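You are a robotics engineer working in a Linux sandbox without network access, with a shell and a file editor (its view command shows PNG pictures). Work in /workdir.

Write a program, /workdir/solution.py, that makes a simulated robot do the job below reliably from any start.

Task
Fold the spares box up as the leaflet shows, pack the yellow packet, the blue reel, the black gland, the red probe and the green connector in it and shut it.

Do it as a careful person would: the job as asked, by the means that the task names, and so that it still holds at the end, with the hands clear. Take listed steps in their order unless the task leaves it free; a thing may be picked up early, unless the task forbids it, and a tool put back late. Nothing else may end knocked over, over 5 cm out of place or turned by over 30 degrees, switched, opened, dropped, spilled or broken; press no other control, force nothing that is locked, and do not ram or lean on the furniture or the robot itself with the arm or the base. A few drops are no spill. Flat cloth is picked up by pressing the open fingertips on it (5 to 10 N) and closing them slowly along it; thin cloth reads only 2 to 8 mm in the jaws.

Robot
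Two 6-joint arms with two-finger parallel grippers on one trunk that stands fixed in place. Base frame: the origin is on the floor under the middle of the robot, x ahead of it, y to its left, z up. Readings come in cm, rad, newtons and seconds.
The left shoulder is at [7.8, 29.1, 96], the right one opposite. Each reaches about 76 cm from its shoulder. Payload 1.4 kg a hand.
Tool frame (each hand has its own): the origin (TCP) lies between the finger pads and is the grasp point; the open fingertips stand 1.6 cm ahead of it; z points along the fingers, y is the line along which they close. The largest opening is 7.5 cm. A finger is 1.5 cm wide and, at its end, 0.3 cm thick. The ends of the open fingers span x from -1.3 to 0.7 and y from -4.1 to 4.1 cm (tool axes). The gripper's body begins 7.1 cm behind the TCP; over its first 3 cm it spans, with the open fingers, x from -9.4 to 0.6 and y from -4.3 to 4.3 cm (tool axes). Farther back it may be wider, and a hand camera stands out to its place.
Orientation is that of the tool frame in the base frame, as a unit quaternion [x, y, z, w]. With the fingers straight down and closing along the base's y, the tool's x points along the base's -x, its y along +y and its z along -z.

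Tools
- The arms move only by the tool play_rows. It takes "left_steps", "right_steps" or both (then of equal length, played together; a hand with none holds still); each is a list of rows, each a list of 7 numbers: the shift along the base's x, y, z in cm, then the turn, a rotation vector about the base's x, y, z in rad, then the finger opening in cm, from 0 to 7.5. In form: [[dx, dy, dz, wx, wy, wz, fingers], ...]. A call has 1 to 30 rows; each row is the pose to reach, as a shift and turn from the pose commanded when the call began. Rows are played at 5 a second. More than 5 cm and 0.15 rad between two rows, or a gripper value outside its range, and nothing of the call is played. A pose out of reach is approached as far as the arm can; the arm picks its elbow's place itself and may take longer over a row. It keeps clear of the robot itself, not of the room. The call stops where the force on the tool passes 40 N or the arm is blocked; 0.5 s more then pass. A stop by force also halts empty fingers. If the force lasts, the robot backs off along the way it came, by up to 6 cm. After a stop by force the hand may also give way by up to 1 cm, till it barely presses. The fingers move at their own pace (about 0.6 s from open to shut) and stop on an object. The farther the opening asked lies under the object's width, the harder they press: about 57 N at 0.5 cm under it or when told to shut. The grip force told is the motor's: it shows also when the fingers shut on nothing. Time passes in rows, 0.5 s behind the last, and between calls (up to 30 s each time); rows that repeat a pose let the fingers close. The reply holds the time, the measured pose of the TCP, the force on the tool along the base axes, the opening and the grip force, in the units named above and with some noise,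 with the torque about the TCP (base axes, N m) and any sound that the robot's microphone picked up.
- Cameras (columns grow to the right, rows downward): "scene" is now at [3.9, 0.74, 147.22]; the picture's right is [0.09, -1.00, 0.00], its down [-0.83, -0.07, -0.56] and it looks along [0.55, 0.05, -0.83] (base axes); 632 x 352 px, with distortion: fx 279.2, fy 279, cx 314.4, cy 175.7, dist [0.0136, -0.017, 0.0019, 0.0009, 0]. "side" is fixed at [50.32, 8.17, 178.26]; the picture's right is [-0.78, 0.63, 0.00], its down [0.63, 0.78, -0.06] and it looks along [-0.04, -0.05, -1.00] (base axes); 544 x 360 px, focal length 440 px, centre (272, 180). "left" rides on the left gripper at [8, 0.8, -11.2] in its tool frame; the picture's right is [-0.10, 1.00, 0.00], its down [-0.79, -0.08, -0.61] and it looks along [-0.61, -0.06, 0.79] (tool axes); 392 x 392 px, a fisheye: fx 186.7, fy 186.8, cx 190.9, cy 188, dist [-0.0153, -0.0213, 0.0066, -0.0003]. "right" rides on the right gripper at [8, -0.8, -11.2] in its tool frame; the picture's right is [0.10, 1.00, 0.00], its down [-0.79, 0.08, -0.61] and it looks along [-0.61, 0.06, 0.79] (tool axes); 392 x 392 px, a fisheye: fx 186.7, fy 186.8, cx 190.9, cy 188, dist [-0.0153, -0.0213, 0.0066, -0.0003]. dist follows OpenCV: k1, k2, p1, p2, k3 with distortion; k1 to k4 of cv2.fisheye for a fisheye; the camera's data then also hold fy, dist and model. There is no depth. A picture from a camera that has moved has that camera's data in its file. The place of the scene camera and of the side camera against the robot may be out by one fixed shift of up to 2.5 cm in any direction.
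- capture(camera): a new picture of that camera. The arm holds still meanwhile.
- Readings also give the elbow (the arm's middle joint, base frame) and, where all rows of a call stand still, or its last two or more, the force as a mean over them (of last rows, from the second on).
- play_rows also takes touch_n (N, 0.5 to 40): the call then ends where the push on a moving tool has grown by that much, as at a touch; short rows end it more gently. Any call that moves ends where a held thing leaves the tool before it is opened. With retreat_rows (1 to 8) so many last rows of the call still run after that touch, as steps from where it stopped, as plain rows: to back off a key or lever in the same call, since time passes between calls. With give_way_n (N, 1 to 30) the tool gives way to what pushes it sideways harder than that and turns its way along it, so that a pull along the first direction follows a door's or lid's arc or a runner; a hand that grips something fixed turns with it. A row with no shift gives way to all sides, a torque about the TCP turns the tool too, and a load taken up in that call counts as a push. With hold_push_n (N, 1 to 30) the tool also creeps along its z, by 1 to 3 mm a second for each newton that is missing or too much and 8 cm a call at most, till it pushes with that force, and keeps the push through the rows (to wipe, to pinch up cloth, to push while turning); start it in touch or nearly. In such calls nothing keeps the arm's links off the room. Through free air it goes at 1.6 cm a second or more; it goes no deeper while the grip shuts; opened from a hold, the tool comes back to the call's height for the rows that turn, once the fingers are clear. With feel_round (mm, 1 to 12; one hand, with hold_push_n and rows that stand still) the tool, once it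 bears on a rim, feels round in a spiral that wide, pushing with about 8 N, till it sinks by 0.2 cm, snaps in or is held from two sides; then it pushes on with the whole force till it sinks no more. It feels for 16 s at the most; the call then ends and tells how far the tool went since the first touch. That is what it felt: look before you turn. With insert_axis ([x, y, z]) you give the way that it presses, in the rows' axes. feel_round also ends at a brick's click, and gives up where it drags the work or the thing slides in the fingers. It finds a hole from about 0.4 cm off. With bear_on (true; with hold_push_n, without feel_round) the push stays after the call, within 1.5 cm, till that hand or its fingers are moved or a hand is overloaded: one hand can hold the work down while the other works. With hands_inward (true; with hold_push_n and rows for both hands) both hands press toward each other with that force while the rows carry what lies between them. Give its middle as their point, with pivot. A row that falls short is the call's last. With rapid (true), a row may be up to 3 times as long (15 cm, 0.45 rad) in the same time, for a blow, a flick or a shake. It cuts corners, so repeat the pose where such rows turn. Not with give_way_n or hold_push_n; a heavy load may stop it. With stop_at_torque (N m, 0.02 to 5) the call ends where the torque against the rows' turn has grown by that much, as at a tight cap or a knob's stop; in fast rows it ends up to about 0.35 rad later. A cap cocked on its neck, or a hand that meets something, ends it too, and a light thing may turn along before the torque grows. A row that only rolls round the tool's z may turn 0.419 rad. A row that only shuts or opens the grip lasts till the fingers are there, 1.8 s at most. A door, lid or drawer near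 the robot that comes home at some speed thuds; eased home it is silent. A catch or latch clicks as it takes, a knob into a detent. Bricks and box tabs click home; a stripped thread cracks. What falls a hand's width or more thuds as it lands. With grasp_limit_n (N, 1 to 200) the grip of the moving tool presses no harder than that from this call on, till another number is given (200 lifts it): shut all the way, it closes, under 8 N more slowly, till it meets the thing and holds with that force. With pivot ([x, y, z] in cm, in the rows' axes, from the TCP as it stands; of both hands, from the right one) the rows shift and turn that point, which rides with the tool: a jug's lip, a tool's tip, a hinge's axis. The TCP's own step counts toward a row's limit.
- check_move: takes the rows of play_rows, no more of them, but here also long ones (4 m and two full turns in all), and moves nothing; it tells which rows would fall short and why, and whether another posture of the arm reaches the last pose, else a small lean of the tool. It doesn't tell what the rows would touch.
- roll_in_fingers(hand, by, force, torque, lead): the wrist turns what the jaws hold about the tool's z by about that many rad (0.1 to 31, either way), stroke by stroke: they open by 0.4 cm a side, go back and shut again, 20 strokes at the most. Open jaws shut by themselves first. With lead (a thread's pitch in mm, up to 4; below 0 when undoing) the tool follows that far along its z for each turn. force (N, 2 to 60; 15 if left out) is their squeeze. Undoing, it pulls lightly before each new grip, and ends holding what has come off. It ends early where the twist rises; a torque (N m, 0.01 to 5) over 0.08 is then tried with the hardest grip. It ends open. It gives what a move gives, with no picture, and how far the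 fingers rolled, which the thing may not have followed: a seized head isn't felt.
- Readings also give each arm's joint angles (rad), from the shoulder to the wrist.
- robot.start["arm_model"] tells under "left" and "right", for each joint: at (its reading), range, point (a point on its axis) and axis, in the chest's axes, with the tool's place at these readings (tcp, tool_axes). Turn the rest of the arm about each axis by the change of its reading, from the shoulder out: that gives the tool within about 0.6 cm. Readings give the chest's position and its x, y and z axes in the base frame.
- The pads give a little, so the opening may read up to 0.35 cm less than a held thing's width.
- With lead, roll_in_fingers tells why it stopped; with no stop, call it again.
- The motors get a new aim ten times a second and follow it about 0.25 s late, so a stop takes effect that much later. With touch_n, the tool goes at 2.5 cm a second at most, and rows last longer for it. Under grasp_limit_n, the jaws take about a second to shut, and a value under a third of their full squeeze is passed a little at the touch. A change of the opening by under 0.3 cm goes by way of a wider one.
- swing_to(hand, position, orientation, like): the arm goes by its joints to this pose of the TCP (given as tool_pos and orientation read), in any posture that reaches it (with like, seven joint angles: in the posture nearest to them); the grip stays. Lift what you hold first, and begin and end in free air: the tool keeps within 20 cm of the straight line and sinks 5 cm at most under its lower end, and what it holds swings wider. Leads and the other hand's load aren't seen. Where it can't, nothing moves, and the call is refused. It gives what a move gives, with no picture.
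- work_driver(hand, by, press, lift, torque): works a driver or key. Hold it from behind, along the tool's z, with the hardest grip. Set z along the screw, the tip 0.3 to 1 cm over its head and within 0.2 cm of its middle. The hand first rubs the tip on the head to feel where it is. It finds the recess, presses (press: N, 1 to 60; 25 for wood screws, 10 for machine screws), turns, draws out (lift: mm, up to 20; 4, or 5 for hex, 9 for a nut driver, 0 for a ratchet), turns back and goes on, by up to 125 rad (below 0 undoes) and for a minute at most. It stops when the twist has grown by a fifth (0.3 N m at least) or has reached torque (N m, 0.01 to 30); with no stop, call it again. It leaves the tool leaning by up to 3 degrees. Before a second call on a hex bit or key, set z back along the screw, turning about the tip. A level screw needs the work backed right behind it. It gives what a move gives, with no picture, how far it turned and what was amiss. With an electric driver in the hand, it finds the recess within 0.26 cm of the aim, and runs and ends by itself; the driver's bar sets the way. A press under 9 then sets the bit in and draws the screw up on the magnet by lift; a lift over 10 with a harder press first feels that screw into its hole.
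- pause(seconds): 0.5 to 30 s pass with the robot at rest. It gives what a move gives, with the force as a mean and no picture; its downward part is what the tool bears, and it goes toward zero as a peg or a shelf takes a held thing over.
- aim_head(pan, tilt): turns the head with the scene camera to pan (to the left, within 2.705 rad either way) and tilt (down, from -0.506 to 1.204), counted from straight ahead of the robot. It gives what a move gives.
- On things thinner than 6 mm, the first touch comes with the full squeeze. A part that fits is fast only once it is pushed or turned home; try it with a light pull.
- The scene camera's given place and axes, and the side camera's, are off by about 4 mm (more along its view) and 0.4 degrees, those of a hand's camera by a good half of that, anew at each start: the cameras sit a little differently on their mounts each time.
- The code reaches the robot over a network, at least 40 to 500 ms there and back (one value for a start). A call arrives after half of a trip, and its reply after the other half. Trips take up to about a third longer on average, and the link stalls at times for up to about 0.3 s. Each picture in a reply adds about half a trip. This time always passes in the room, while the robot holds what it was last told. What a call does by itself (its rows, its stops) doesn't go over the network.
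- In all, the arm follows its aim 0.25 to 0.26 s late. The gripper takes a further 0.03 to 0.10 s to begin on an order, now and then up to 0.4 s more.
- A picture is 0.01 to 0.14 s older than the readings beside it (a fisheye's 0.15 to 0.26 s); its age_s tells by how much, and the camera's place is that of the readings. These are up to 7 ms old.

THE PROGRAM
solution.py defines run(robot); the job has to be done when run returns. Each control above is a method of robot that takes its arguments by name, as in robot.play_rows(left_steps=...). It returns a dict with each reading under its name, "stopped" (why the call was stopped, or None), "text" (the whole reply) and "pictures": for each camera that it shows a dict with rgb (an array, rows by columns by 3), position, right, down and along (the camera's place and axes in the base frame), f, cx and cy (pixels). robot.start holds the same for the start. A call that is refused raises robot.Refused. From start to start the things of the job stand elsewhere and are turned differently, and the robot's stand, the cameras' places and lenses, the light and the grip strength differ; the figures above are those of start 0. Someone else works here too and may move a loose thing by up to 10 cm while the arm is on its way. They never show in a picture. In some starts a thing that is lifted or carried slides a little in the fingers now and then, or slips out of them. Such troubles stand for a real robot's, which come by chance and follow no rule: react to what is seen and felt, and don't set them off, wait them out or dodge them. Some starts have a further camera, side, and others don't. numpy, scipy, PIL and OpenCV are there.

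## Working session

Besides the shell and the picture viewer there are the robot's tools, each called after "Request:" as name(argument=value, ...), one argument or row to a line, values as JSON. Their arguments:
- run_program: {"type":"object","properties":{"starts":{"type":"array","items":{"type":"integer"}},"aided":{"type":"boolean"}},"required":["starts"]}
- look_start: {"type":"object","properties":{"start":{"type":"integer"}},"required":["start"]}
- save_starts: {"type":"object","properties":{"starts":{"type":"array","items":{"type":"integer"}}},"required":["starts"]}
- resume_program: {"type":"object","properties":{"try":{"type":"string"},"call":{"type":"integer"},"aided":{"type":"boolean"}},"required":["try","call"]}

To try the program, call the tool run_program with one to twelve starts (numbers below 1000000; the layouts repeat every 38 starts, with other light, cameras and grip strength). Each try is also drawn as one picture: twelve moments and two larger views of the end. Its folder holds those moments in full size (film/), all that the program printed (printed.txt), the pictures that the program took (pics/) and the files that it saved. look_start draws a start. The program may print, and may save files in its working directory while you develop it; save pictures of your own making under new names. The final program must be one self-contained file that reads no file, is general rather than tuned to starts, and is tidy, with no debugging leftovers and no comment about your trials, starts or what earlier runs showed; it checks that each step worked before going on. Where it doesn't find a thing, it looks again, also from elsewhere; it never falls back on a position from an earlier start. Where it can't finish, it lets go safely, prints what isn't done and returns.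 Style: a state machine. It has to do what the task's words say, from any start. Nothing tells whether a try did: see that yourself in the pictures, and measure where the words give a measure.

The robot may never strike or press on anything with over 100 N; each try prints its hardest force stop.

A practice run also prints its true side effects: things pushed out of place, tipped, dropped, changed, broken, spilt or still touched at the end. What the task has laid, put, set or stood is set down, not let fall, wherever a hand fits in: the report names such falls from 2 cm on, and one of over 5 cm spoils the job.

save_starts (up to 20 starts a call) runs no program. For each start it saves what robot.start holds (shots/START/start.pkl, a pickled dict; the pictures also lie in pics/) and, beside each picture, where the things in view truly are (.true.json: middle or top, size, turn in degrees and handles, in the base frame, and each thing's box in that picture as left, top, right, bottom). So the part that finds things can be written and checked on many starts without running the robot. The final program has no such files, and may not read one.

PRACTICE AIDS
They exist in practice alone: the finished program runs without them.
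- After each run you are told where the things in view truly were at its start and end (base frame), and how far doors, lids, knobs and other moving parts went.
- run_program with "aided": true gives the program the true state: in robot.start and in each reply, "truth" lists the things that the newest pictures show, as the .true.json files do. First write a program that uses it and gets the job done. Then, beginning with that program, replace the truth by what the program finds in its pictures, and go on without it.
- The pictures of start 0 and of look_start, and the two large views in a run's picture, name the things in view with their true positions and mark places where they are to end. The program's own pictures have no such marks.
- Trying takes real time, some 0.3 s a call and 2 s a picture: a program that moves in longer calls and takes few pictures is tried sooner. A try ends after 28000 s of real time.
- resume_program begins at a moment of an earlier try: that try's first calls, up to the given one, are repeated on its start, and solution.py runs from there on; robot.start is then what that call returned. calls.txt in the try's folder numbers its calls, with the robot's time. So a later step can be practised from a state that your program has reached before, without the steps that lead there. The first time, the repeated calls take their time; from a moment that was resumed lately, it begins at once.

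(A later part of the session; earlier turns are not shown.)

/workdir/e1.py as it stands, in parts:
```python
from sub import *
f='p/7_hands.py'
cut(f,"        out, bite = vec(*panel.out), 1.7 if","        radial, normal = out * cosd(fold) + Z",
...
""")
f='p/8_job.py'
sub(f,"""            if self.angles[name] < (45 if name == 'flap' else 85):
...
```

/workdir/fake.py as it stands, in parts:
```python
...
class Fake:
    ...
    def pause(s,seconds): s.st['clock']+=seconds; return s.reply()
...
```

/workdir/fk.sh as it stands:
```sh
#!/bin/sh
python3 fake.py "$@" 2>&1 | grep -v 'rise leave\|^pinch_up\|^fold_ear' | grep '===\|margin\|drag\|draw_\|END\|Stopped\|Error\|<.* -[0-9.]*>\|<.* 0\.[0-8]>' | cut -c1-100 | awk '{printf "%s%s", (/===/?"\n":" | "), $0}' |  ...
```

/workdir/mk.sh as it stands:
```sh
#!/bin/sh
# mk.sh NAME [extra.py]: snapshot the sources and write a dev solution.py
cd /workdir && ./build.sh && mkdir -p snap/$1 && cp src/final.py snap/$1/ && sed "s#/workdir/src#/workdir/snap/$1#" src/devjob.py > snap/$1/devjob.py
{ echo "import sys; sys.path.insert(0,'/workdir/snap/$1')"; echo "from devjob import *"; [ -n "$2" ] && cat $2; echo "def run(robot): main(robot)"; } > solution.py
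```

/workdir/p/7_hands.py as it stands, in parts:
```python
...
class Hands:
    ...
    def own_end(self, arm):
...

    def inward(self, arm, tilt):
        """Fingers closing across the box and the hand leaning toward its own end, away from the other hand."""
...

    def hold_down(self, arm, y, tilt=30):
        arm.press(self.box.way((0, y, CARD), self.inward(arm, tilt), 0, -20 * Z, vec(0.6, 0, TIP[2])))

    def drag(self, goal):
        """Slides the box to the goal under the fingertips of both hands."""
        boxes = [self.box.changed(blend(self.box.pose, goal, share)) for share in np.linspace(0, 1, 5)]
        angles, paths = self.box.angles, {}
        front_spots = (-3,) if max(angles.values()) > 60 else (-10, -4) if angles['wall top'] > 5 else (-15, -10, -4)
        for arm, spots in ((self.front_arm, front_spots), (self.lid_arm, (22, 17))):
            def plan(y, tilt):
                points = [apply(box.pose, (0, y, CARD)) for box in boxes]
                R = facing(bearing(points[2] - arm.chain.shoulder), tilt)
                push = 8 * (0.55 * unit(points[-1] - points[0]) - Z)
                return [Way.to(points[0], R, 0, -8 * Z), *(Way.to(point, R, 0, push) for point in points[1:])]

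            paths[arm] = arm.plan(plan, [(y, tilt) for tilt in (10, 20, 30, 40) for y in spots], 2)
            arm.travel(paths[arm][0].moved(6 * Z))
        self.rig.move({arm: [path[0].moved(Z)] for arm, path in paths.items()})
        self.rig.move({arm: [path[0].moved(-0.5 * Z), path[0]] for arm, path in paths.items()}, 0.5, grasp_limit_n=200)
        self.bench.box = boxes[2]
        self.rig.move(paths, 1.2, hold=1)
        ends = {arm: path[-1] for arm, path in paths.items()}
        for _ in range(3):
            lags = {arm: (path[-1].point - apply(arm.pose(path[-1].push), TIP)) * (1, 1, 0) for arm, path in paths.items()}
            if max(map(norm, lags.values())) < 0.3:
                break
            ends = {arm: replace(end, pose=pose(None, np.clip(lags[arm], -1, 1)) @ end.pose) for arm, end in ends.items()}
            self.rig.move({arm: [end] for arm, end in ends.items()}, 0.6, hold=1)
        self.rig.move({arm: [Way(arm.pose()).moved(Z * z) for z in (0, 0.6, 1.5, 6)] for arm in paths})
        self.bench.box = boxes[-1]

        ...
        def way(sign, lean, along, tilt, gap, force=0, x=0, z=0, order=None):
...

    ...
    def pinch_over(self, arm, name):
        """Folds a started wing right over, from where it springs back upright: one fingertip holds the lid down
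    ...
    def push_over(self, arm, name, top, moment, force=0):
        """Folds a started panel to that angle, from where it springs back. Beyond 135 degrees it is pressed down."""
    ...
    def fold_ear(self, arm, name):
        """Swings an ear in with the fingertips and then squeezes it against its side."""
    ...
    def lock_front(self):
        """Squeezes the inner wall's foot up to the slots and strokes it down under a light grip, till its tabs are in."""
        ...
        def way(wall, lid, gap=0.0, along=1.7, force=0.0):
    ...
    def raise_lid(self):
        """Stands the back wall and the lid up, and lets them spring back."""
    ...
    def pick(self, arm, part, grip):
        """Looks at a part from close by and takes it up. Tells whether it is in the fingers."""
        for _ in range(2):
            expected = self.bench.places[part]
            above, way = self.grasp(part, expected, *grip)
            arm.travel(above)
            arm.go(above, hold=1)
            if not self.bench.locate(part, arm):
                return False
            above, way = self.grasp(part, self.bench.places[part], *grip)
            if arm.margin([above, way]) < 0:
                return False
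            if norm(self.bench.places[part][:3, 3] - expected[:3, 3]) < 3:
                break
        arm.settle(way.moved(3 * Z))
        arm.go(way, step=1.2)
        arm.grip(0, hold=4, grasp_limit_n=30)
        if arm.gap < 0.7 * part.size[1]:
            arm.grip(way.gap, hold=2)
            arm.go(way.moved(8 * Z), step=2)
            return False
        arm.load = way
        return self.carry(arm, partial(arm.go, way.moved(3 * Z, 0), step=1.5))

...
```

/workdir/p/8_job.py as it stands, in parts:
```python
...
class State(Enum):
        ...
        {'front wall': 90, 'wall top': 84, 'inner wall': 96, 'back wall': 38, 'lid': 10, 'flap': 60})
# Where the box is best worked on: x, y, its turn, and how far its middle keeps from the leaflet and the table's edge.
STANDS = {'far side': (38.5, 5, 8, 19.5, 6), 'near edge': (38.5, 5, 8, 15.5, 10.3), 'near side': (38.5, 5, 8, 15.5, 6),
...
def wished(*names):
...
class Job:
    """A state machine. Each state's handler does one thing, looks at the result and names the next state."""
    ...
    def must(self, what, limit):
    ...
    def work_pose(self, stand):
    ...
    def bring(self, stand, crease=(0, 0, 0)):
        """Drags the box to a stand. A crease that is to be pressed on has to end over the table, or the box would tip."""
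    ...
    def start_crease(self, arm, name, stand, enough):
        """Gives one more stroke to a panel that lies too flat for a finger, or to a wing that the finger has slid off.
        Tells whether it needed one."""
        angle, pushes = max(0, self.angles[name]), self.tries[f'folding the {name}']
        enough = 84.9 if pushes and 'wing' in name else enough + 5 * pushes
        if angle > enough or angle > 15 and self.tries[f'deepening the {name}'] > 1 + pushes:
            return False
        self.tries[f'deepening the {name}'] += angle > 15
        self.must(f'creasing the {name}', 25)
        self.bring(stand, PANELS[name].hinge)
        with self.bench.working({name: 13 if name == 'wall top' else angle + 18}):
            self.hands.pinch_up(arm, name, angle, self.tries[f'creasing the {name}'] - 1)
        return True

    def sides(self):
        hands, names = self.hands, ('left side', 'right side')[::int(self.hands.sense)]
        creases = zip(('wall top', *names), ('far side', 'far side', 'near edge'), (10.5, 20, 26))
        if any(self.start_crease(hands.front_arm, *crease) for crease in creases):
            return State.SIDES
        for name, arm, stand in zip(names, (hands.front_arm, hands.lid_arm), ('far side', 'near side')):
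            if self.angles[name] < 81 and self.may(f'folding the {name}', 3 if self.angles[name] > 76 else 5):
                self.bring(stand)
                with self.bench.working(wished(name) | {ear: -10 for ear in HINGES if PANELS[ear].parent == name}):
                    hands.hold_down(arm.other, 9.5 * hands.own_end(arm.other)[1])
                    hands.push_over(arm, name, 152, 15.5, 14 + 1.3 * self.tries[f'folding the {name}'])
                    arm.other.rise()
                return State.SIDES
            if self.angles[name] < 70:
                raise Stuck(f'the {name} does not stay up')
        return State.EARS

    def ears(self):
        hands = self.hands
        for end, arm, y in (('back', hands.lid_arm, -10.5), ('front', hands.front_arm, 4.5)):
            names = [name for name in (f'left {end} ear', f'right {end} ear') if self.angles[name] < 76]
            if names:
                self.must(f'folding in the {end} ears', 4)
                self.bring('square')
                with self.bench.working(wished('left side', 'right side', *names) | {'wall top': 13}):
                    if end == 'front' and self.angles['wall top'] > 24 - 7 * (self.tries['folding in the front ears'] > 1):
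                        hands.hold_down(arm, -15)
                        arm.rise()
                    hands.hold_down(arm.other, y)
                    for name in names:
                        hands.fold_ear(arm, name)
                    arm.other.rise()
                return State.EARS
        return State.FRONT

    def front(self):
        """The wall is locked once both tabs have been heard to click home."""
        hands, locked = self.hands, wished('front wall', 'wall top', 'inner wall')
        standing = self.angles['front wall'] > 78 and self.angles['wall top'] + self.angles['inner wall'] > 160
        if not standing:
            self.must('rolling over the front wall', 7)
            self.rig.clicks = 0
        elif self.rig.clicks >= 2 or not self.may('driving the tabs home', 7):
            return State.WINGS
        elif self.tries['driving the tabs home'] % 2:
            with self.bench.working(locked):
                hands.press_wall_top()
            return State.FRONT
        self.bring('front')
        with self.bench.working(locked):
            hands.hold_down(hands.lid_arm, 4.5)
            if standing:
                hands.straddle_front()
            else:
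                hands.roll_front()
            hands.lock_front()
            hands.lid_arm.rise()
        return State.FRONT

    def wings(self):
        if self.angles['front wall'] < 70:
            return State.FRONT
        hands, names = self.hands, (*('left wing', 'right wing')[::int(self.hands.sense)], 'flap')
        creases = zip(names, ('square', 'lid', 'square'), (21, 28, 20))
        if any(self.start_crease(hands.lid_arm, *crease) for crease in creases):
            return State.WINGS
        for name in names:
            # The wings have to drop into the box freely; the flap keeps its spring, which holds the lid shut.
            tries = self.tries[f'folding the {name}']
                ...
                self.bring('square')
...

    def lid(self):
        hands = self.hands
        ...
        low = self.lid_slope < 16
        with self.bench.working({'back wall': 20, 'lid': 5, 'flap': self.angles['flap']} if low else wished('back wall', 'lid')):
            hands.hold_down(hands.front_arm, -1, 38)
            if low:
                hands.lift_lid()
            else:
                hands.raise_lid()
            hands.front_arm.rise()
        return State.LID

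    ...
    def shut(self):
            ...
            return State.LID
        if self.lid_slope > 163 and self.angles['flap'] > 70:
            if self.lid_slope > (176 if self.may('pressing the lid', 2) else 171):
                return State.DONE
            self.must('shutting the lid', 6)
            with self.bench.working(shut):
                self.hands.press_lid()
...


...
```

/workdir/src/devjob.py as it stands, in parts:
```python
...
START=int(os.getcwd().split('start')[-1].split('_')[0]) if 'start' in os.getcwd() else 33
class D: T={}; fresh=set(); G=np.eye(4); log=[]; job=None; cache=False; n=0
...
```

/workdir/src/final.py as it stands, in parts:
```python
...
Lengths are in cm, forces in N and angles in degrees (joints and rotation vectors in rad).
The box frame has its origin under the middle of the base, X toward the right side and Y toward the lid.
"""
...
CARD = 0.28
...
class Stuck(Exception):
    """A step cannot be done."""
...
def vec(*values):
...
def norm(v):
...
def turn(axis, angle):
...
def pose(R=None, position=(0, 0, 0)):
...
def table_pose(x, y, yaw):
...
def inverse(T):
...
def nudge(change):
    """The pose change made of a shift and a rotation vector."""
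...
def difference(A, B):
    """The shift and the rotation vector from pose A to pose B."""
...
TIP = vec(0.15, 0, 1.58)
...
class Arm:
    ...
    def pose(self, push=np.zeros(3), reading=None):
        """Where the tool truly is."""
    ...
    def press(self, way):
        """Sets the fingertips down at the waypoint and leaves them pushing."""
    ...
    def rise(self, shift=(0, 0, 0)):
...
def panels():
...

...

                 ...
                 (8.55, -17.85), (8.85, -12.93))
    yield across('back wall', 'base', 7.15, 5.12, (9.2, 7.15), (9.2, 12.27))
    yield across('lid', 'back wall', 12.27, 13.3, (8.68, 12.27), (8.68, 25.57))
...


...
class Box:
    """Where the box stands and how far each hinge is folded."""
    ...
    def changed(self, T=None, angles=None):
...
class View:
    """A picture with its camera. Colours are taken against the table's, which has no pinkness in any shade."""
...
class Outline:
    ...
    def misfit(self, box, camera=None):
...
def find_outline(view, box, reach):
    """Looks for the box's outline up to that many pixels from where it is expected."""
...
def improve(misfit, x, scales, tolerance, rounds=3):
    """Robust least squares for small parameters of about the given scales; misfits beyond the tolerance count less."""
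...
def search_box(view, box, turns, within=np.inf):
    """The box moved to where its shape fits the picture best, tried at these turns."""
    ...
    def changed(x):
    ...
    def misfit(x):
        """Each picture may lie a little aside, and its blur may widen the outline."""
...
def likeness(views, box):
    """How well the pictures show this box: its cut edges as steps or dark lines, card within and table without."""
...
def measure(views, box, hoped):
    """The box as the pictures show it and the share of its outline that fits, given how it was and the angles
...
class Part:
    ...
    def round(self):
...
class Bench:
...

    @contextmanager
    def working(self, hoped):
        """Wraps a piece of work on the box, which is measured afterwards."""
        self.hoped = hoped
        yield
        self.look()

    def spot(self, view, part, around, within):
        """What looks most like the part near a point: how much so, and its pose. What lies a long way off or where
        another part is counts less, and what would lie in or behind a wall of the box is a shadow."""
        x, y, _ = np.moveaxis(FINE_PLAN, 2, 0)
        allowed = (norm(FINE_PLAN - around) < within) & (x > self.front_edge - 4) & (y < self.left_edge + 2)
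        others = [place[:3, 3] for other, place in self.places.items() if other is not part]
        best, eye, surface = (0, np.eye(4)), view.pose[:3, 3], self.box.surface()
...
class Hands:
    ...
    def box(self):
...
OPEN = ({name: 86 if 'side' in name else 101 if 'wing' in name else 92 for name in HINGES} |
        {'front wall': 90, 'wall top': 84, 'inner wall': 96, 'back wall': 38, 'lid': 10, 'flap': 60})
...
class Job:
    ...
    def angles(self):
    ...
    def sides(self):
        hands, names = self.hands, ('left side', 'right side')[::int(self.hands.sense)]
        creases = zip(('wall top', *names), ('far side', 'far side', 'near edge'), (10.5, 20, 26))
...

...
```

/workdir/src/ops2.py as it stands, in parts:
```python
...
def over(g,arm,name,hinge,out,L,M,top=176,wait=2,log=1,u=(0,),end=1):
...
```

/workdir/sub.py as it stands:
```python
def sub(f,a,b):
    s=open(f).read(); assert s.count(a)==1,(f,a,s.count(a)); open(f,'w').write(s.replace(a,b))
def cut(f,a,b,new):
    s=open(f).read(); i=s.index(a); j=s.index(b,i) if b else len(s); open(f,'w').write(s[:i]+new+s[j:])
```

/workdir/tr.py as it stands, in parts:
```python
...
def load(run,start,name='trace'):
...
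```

```bash
cd /workdir; cat > q23.py <<'E'
import sys,json; sys.path.insert(0,'src')
from final import *
from PIL import Image
class A:
    def reading(s): return np.eye(4)
def view(run,n,cam):
    p=json.load(open(f'runs/{run}/pics/{n}_{cam}.json')); p['rgb']=np.array(Image.open(f'runs/{run}/pics/{n}_{cam}.png').convert('RGB'))
    return View(p,None if cam=='scene' else A())
def register(v,box):
    scales=np.r_[1,1,1,np.radians([4]*3)]
    if v.arm:
        P0=v.pose; best=-1e9
        for a,b in product(np.arange(-7,7.1,.7),repeat=2):
            v.pose=P0@pose(turn(X,a)@turn(Y,b)); l=likeness([v],box)
            if l>best: best,P=l,v.pose
        v.pose=P
    else: v.pose = box.pose @ inverse(search_box(v, box, [0], 5).pose) @ v.pose
    for reach in (8,5,4,3,3):
        o=find_outline(v,box,reach)
        cam=lambda x: v.pose@nudge(x)
        v.pose=cam(improve(lambda x:o.misfit(box,cam(x)),np.zeros(6),scales*(1 if v.arm else vec(1,1,1,.1,.1,.1)),reach/4))
    print(len(o.found),o.expected,np.median(np.abs(o.misfit(box))).round(2))
shut={'back wall': 88, 'lid': 93, 'flap': 86}
T=table_pose(39.5,2.0,179)
true=Box(T,OPEN|shut|{'left side':90,'right side':90})
for ns in ((848,849,850),(880,881,882),(891,892,893)):
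    V=[view('072_start137',n,c) for n,c in zip(ns,('scene','left','right'))]
    for v in V: register(v,true)
    for dy in (0,-1,-2):
        b,sh=measure(V,Box(table_pose(39.5,2+dy,179),OPEN),shut)
        print(ns,dy,{k:round(b.angles[k]) for k in shut},b.pose[:2,3].round(1),round(sh,2),[round(likeness(V,b.changed(None,{'flap':f})),1) for f in range(0,110,12)])
E
python3 q23.py; for r in 066 067 068; do for d in runs/${r}_start*; do grep -A3 tuck_flap $d/printed.txt | grep look | cut -c1-70; done; done
```

```text
272 312 0.3
258 279 0.26
244 346 0.65
(848, 849, 850) 0 {'back wall': 88, 'lid': 93, 'flap': 62} [39.6  2. ] 0.62 [np.float64(-64.0), np.float64(-21.5), np.float64(-16.3), np.float64(-10.7), np.float64(-7.9), np.float64(26.0), np.float64(18.7), np.float64(20.2), np.float64(20.3), np.float64(20.3)]
(848, 849, 850) -1 {'back wall': 88, 'lid': 93, 'flap': 62} [39.6  2. ] 0.62 [np.float64(-64.0), np.float64(-21.5), np.float64(-16.3), np.float64(-10.7), np.float64(-7.9), np.float64(26.0), np.float64(18.7), np.float64(20.2), np.float64(20.3), np.float64(20.3)]
(848, 849, 850) -2 {'back wall': 86, 'lid': 95, 'flap': 60} [39.5  2.1] 0.62 [np.float64(-65.0), np.float64(-22.3), np.float64(-17.5), np.float64(-12.4), np.float64(-3.8), np.float64(25.8), np.float64(20.4), np.float64(23.2), np.float64(23.3), np.float64(23.3)]
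273 325 0.29
260 285 0.3
253 358 0.51
(880, 881, 882) 0 {'back wall': 88, 'lid': 89, 'flap': 68} [39.5  2. ] 0.65 [np.float64(-111.1), np.float64(-104.1), np.float64(-23.5), np.float64(-21.6), np.float64(-11.1), np.float64(5.4), np.float64(22.0), np.float64(25.3), np.float64(24.9), np.float64(25.4)]
(880, 881, 882) -1 {'back wall': 88, 'lid': 89, 'flap': 68} [39.5  2. ] 0.65 [np.float64(-111.1), np.float64(-104.1), np.float64(-23.5), np.float64(-21.6), np.float64(-11.1), np.float64(5.4), np.float64(22.0), np.float64(25.3), np.float64(24.9), np.float64(25.4)]
(880, 881, 882) -2 {'back wall': 88, 'lid': 89, 'flap': 68} [39.5  2. ] 0.65 [np.float64(-111.1), np.float64(-104.1), np.float64(-23.5), np.float64(-21.6), np.float64(-11.1), np.float64(5.4), np.float64(22.0), np.float64(25.3), np.float64(24.9), np.float64(25.4)]
272 315 0.3
272 291 0.27
259 359 0.75
(891, 892, 893) 0 {'back wall': 88, 'lid': 95, 'flap': 60} [39.6  2. ] 0.59 [np.float64(-7.1), np.float64(-9.8), np.float64(-1.4), np.float64(1.5), np.float64(14.8), np.float64(38.7), np.float64(35.9), np.float64(33.3), np.float64(33.1), np.float64(33.1)]
(891, 892, 893) -1 {'back wall': 88, 'lid': 95, 'flap': 60} [39.6  2. ] 0.59 [np.float64(-7.0), np.float64(-9.6), np.float64(-1.2), np.float64(1.7), np.float64(14.9), np.float64(38.9), np.float64(36.1), np.float64(33.5), np.float64(33.2), np.float64(33.2)]
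(891, 892, 893) -2 {'back wall': 88, 'lid': 95, 'flap': 60} [39.6  2. ] 0.59 [np.float64(-7.1), np.float64(-9.8), np.float64(-1.4), np.float64(1.5), np.float64(14.8), np.float64(38.7), np.float64(35.9), np.float64(33.3), np.float64(33.1), np.float64(33.1)]
  look 2729s BW=88/87? LID=89/92 FL=82/88 @39.7,0.7,182 
  look 2453s WT=90/81 BW=88/87? LID=94/92 FL=80/87 @40.3,0.7,182 
  look 2439s BW=88/87? LID=89/92 FL=86/88 @38.7,1.1,183 
  look 2399s BW=88/88? LID=95/93 FL=80/87 @40.0,1.1,182 
  look 2601s BW=88/88? LID=89/93 FL=86/87 @40.1,0.9,181 
  look 2386s WT=92/80 BW=86/88? LID=95/92 FL=74/87 LFE=100/90 RFE=80/9
  look 1559s BW=88/87? LID=93/92 FL=80/88 @39.7,0.8,181 
  look 1592s BW=86/88? LID=95/93 FL=82/87 RW=112/102 @44.8,0.3,180 
  look 1522s WT=92/81 BW=88/87? LID=93/93 FL=80/87 @40.5,0.5,181 
  look 1730s BW=88/87? LID=92/92 FL=82/88 POSE -0.6 -0.2 -0.4 @39.1,1.
  look 1980s BW=84/87? LID=99/93 FL=76/87 @39.8,0.5,178 
  look 2677s WT=90/80 BW=86/88 LID=97/93 FL=76/87 @40.7,1.3,177 
  look 2242s BW=86/88? LID=97/93 FL=78/87 @40.5,0.8,178 
  look 2164s BW=84/87? LID=95/92 FL=80/87 @40.2,2.7,181 
  look 1854s BW=84/87? LID=97/92 FL=80/87 @39.2,2.3,180 
  look 1983s BW=88/88 LID=89/93 FL=86/87 @40.0,0.6,181 
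  look 1646s WT=92/81 BW=84/88? LID=97/92 FL=80/88 @39.6,1.7,179 
  look 1824s BW=86/87? LID=95/94 FL=76/86 @39.6,1.4,179 
  look 1700s BW=86/87? LID=95/93 FL=82/87 @39.9,1.6,179 
  look 1687s BW=88/87? LID=92/92 FL=64/88 @39.9,1.4,181 
  look 1753s BW=86/88? LID=92/92 FL=64/87 @39.7,4.0,182 
  look 1822s BW=86/88 LID=92/93 FL=84/86 @39.7,4.1,183 
  look 1554s BW=80/88? LID=97/92 FL=82/87 @39.9,1.9,183 
  look 2347s WT=92/81 BW=88/88? LID=89/93 FL=86/87 @40.4,0.9,184 
  look 2608s BW=84/87? LID=97/93 FL=78/87 @39.8,0.6,183 
  look 2158s BW=80/87? LID=97/92 FL=82/87 @40.3,3.2,182 
  look 1880s BW=84/88 LID=99/93 FL=76/87 @39.3,0.4,179 
```

```bash
cd /workdir && python3 - <<'E'
from sub import *
f='p/8_job.py'
sub(f,"# Where the box is best worked on:","STEEP = 58      # a wing that stands flatter than this would jam between the fingers if it were pinched over\n# Where the box is best worked on:")
cut(f,'''        """Gives one more stroke to a panel''',"            return False\n        self.tries[f'deepening",'''        """Gives one more stroke to a panel that lies too flat to be folded over. Tells whether it needed one."""
        angle, failures = max(0, self.angles[name]), self.tries[f'folding the {name}']
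        enough = STEEP if failures and 'wing' in name else enough + 5 * failures
        strokes = failures + (4 if enough == STEEP else 2)
        if angle > enough or angle > 15 and self.tries[f'deepening the {name}'] >= strokes:
''')
cut(f,"        creases = zip(names, ('square', 'lid', 'square')","    def lid(self)",'''        creases = zip(names, ('square', 'lid', 'square'), (21, STEEP, 20))
        if any(self.start_crease(hands.lid_arm, *crease) for crease in creases):
            return State.WINGS
        for name in names:
            # The wings have to drop into the box freely; the flap keeps its spring, which holds the lid shut.
            tries, angle = self.tries[f'folding the {name}'], self.angles[name]
            if angle >= (45 if name == 'flap' else 93 if tries < 3 else 86):
                continue
            self.must(f'folding the {name}', 8)
            self.bring('lid' if angle > STEEP else 'square')
            with self.bench.working(wished(name)):
                if angle > STEEP:
                    hands.pinch_over(hands.lid_arm, name)
                elif name == 'flap':
                    with hands.holding(hands.front_arm, 14.5):
                        hands.push_over(hands.lid_arm, name, 104 + 7 * tries, 20)
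                else:
                    with hands.holding(hands.front_arm, 9, 22):
                        hands.push_over(hands.lid_arm, name, 165, 15, 12)
            return State.WINGS
        return State.LID

''')
sub(f,'''                    hands.hold_down(arm.other, 9.5 * hands.own_end(arm.other)[1])
                    hands.push_over(arm, name, 152, 15.5, 14 + 1.3 * self.tries[f'folding the {name}'])
                    arm.other.rise()
''','''                    with hands.holding(arm.other, 9.5 * hands.own_end(arm.other)[1]):
                        hands.push_over(arm, name, 152, 15.5, 14 + 1.3 * self.tries[f'folding the {name}'])
''')
sub(f,'''                        hands.hold_down(arm, -15)
                        arm.rise()
                    hands.hold_down(arm.other, y)
                    for name in names:
                        hands.fold_ear(arm, name)
                    arm.other.rise()
''','''                        hands.flatten_front()
                    with hands.holding(arm.other, y):
                        for name in names:
                            hands.fold_ear(arm, name)
''')
sub(f,'''        with self.bench.working(locked):
            hands.hold_down(hands.lid_arm, 4.5)
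''','''        with self.bench.working(locked), hands.holding(hands.lid_arm, 4.5):
''')
sub(f,'''            hands.lock_front()
            hands.lid_arm.rise()
''','''            hands.lock_front()
''')
sub(f,'''        with self.bench.working({'back wall': 20, 'lid': 5, 'flap': self.angles['flap']} if low else wished('back wall', 'lid')):
            hands.hold_down(hands.front_arm, -1, 38)
''','''        hoped = {'back wall': 20, 'lid': 5, 'flap': self.angles['flap']} if low else wished('back wall', 'lid')
        with self.bench.working(hoped), hands.holding(hands.front_arm, -1, 38):
''')
sub(f,'''                hands.raise_lid()
            hands.front_arm.rise()
''','''                hands.raise_lid()
''')
sub(f,'''        if self.lid_slope > 163 and self.angles['flap'] > 70:
''','''        # A flap that is tucked in cannot be seen, but one that has stayed outside would stand off at a flatter slope.
        if self.lid_slope > 163 and self.lid_slope + self.angles['flap'] > 233:
''')
sub(f,'''        self.must('shutting the lid', 6)
        self.rig.headroom''','''        if norm(difference(self.bench.box.pose, self.work_pose('lid'))[:2]) > 16:
            raise Stuck('the box slides away instead of shutting')
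        self.must('shutting the lid', 6)
        self.rig.headroom''')
f='p/7_hands.py'
cut(f,"    def hold_down(","    def drag(",'''    @contextmanager
    def holding(self, arm, y, tilt=30):
        """Wraps a piece of work during which this arm presses the box on the table."""
        arm.press(self.box.way((0, y, CARD), self.inward(arm, tilt), 0, -20 * Z, vec(0.6, 0, TIP[2])))
        yield
        arm.rise()

    def flatten_front(self):
        """Presses the inner wall back down, out of the front ears' way."""
        with self.holding(self.front_arm, -15):
            self.rig.pause(0.5)

''')
E
grep -n hold_down p/*; cat > x8.py <<'E'
import inspect,textwrap
D.cache=True
Job.sides=lambda s: State.WINGS
Job.lid=lambda s: State.DONE
src=textwrap.dedent(inspect.getsource(Job.wings)).replace("self.angles['front wall'] < 70","False").replace(", 'flap')\n",",)\n")
if START%2: src=src.replace("(21, STEEP","(STEEP, STEEP")
exec(src); Job.wings=wings
E
./mk.sh l x8.py; X=x8.py ./fk.sh 26 15 | cut -c1-300; ./fk.sh 3 | cut -c1-300
```

```text
=== start 26 | drag | margin right -0.2 <genexpr> start_crease pinch_up | margin right 0.2 <genexpr> start_crease pinch_up | margin right 0.2 <genexpr> start_crease pinch_up | END LID 388 s cpu 2
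=== start 15 | drag | margin left -0.1 <genexpr> start_crease pinch_up | margin left 0.2 <genexpr> start_crease pinch_up | margin left 0.2 <genexpr> start_crease pinch_up | END LID 369 s cpu 2

=== start 3 | drag | drag | drag | drag | margin right -0.2 <genexpr> start_crease pinch_up | margin right 0.2 <genexpr> start_crease pinch_up | margin right 0.2 <genexpr> start_crease pinch_up | Stopped because shutting the lid failed. Not done: shutting the box. | END SHUT 1538 s cpu 8
```

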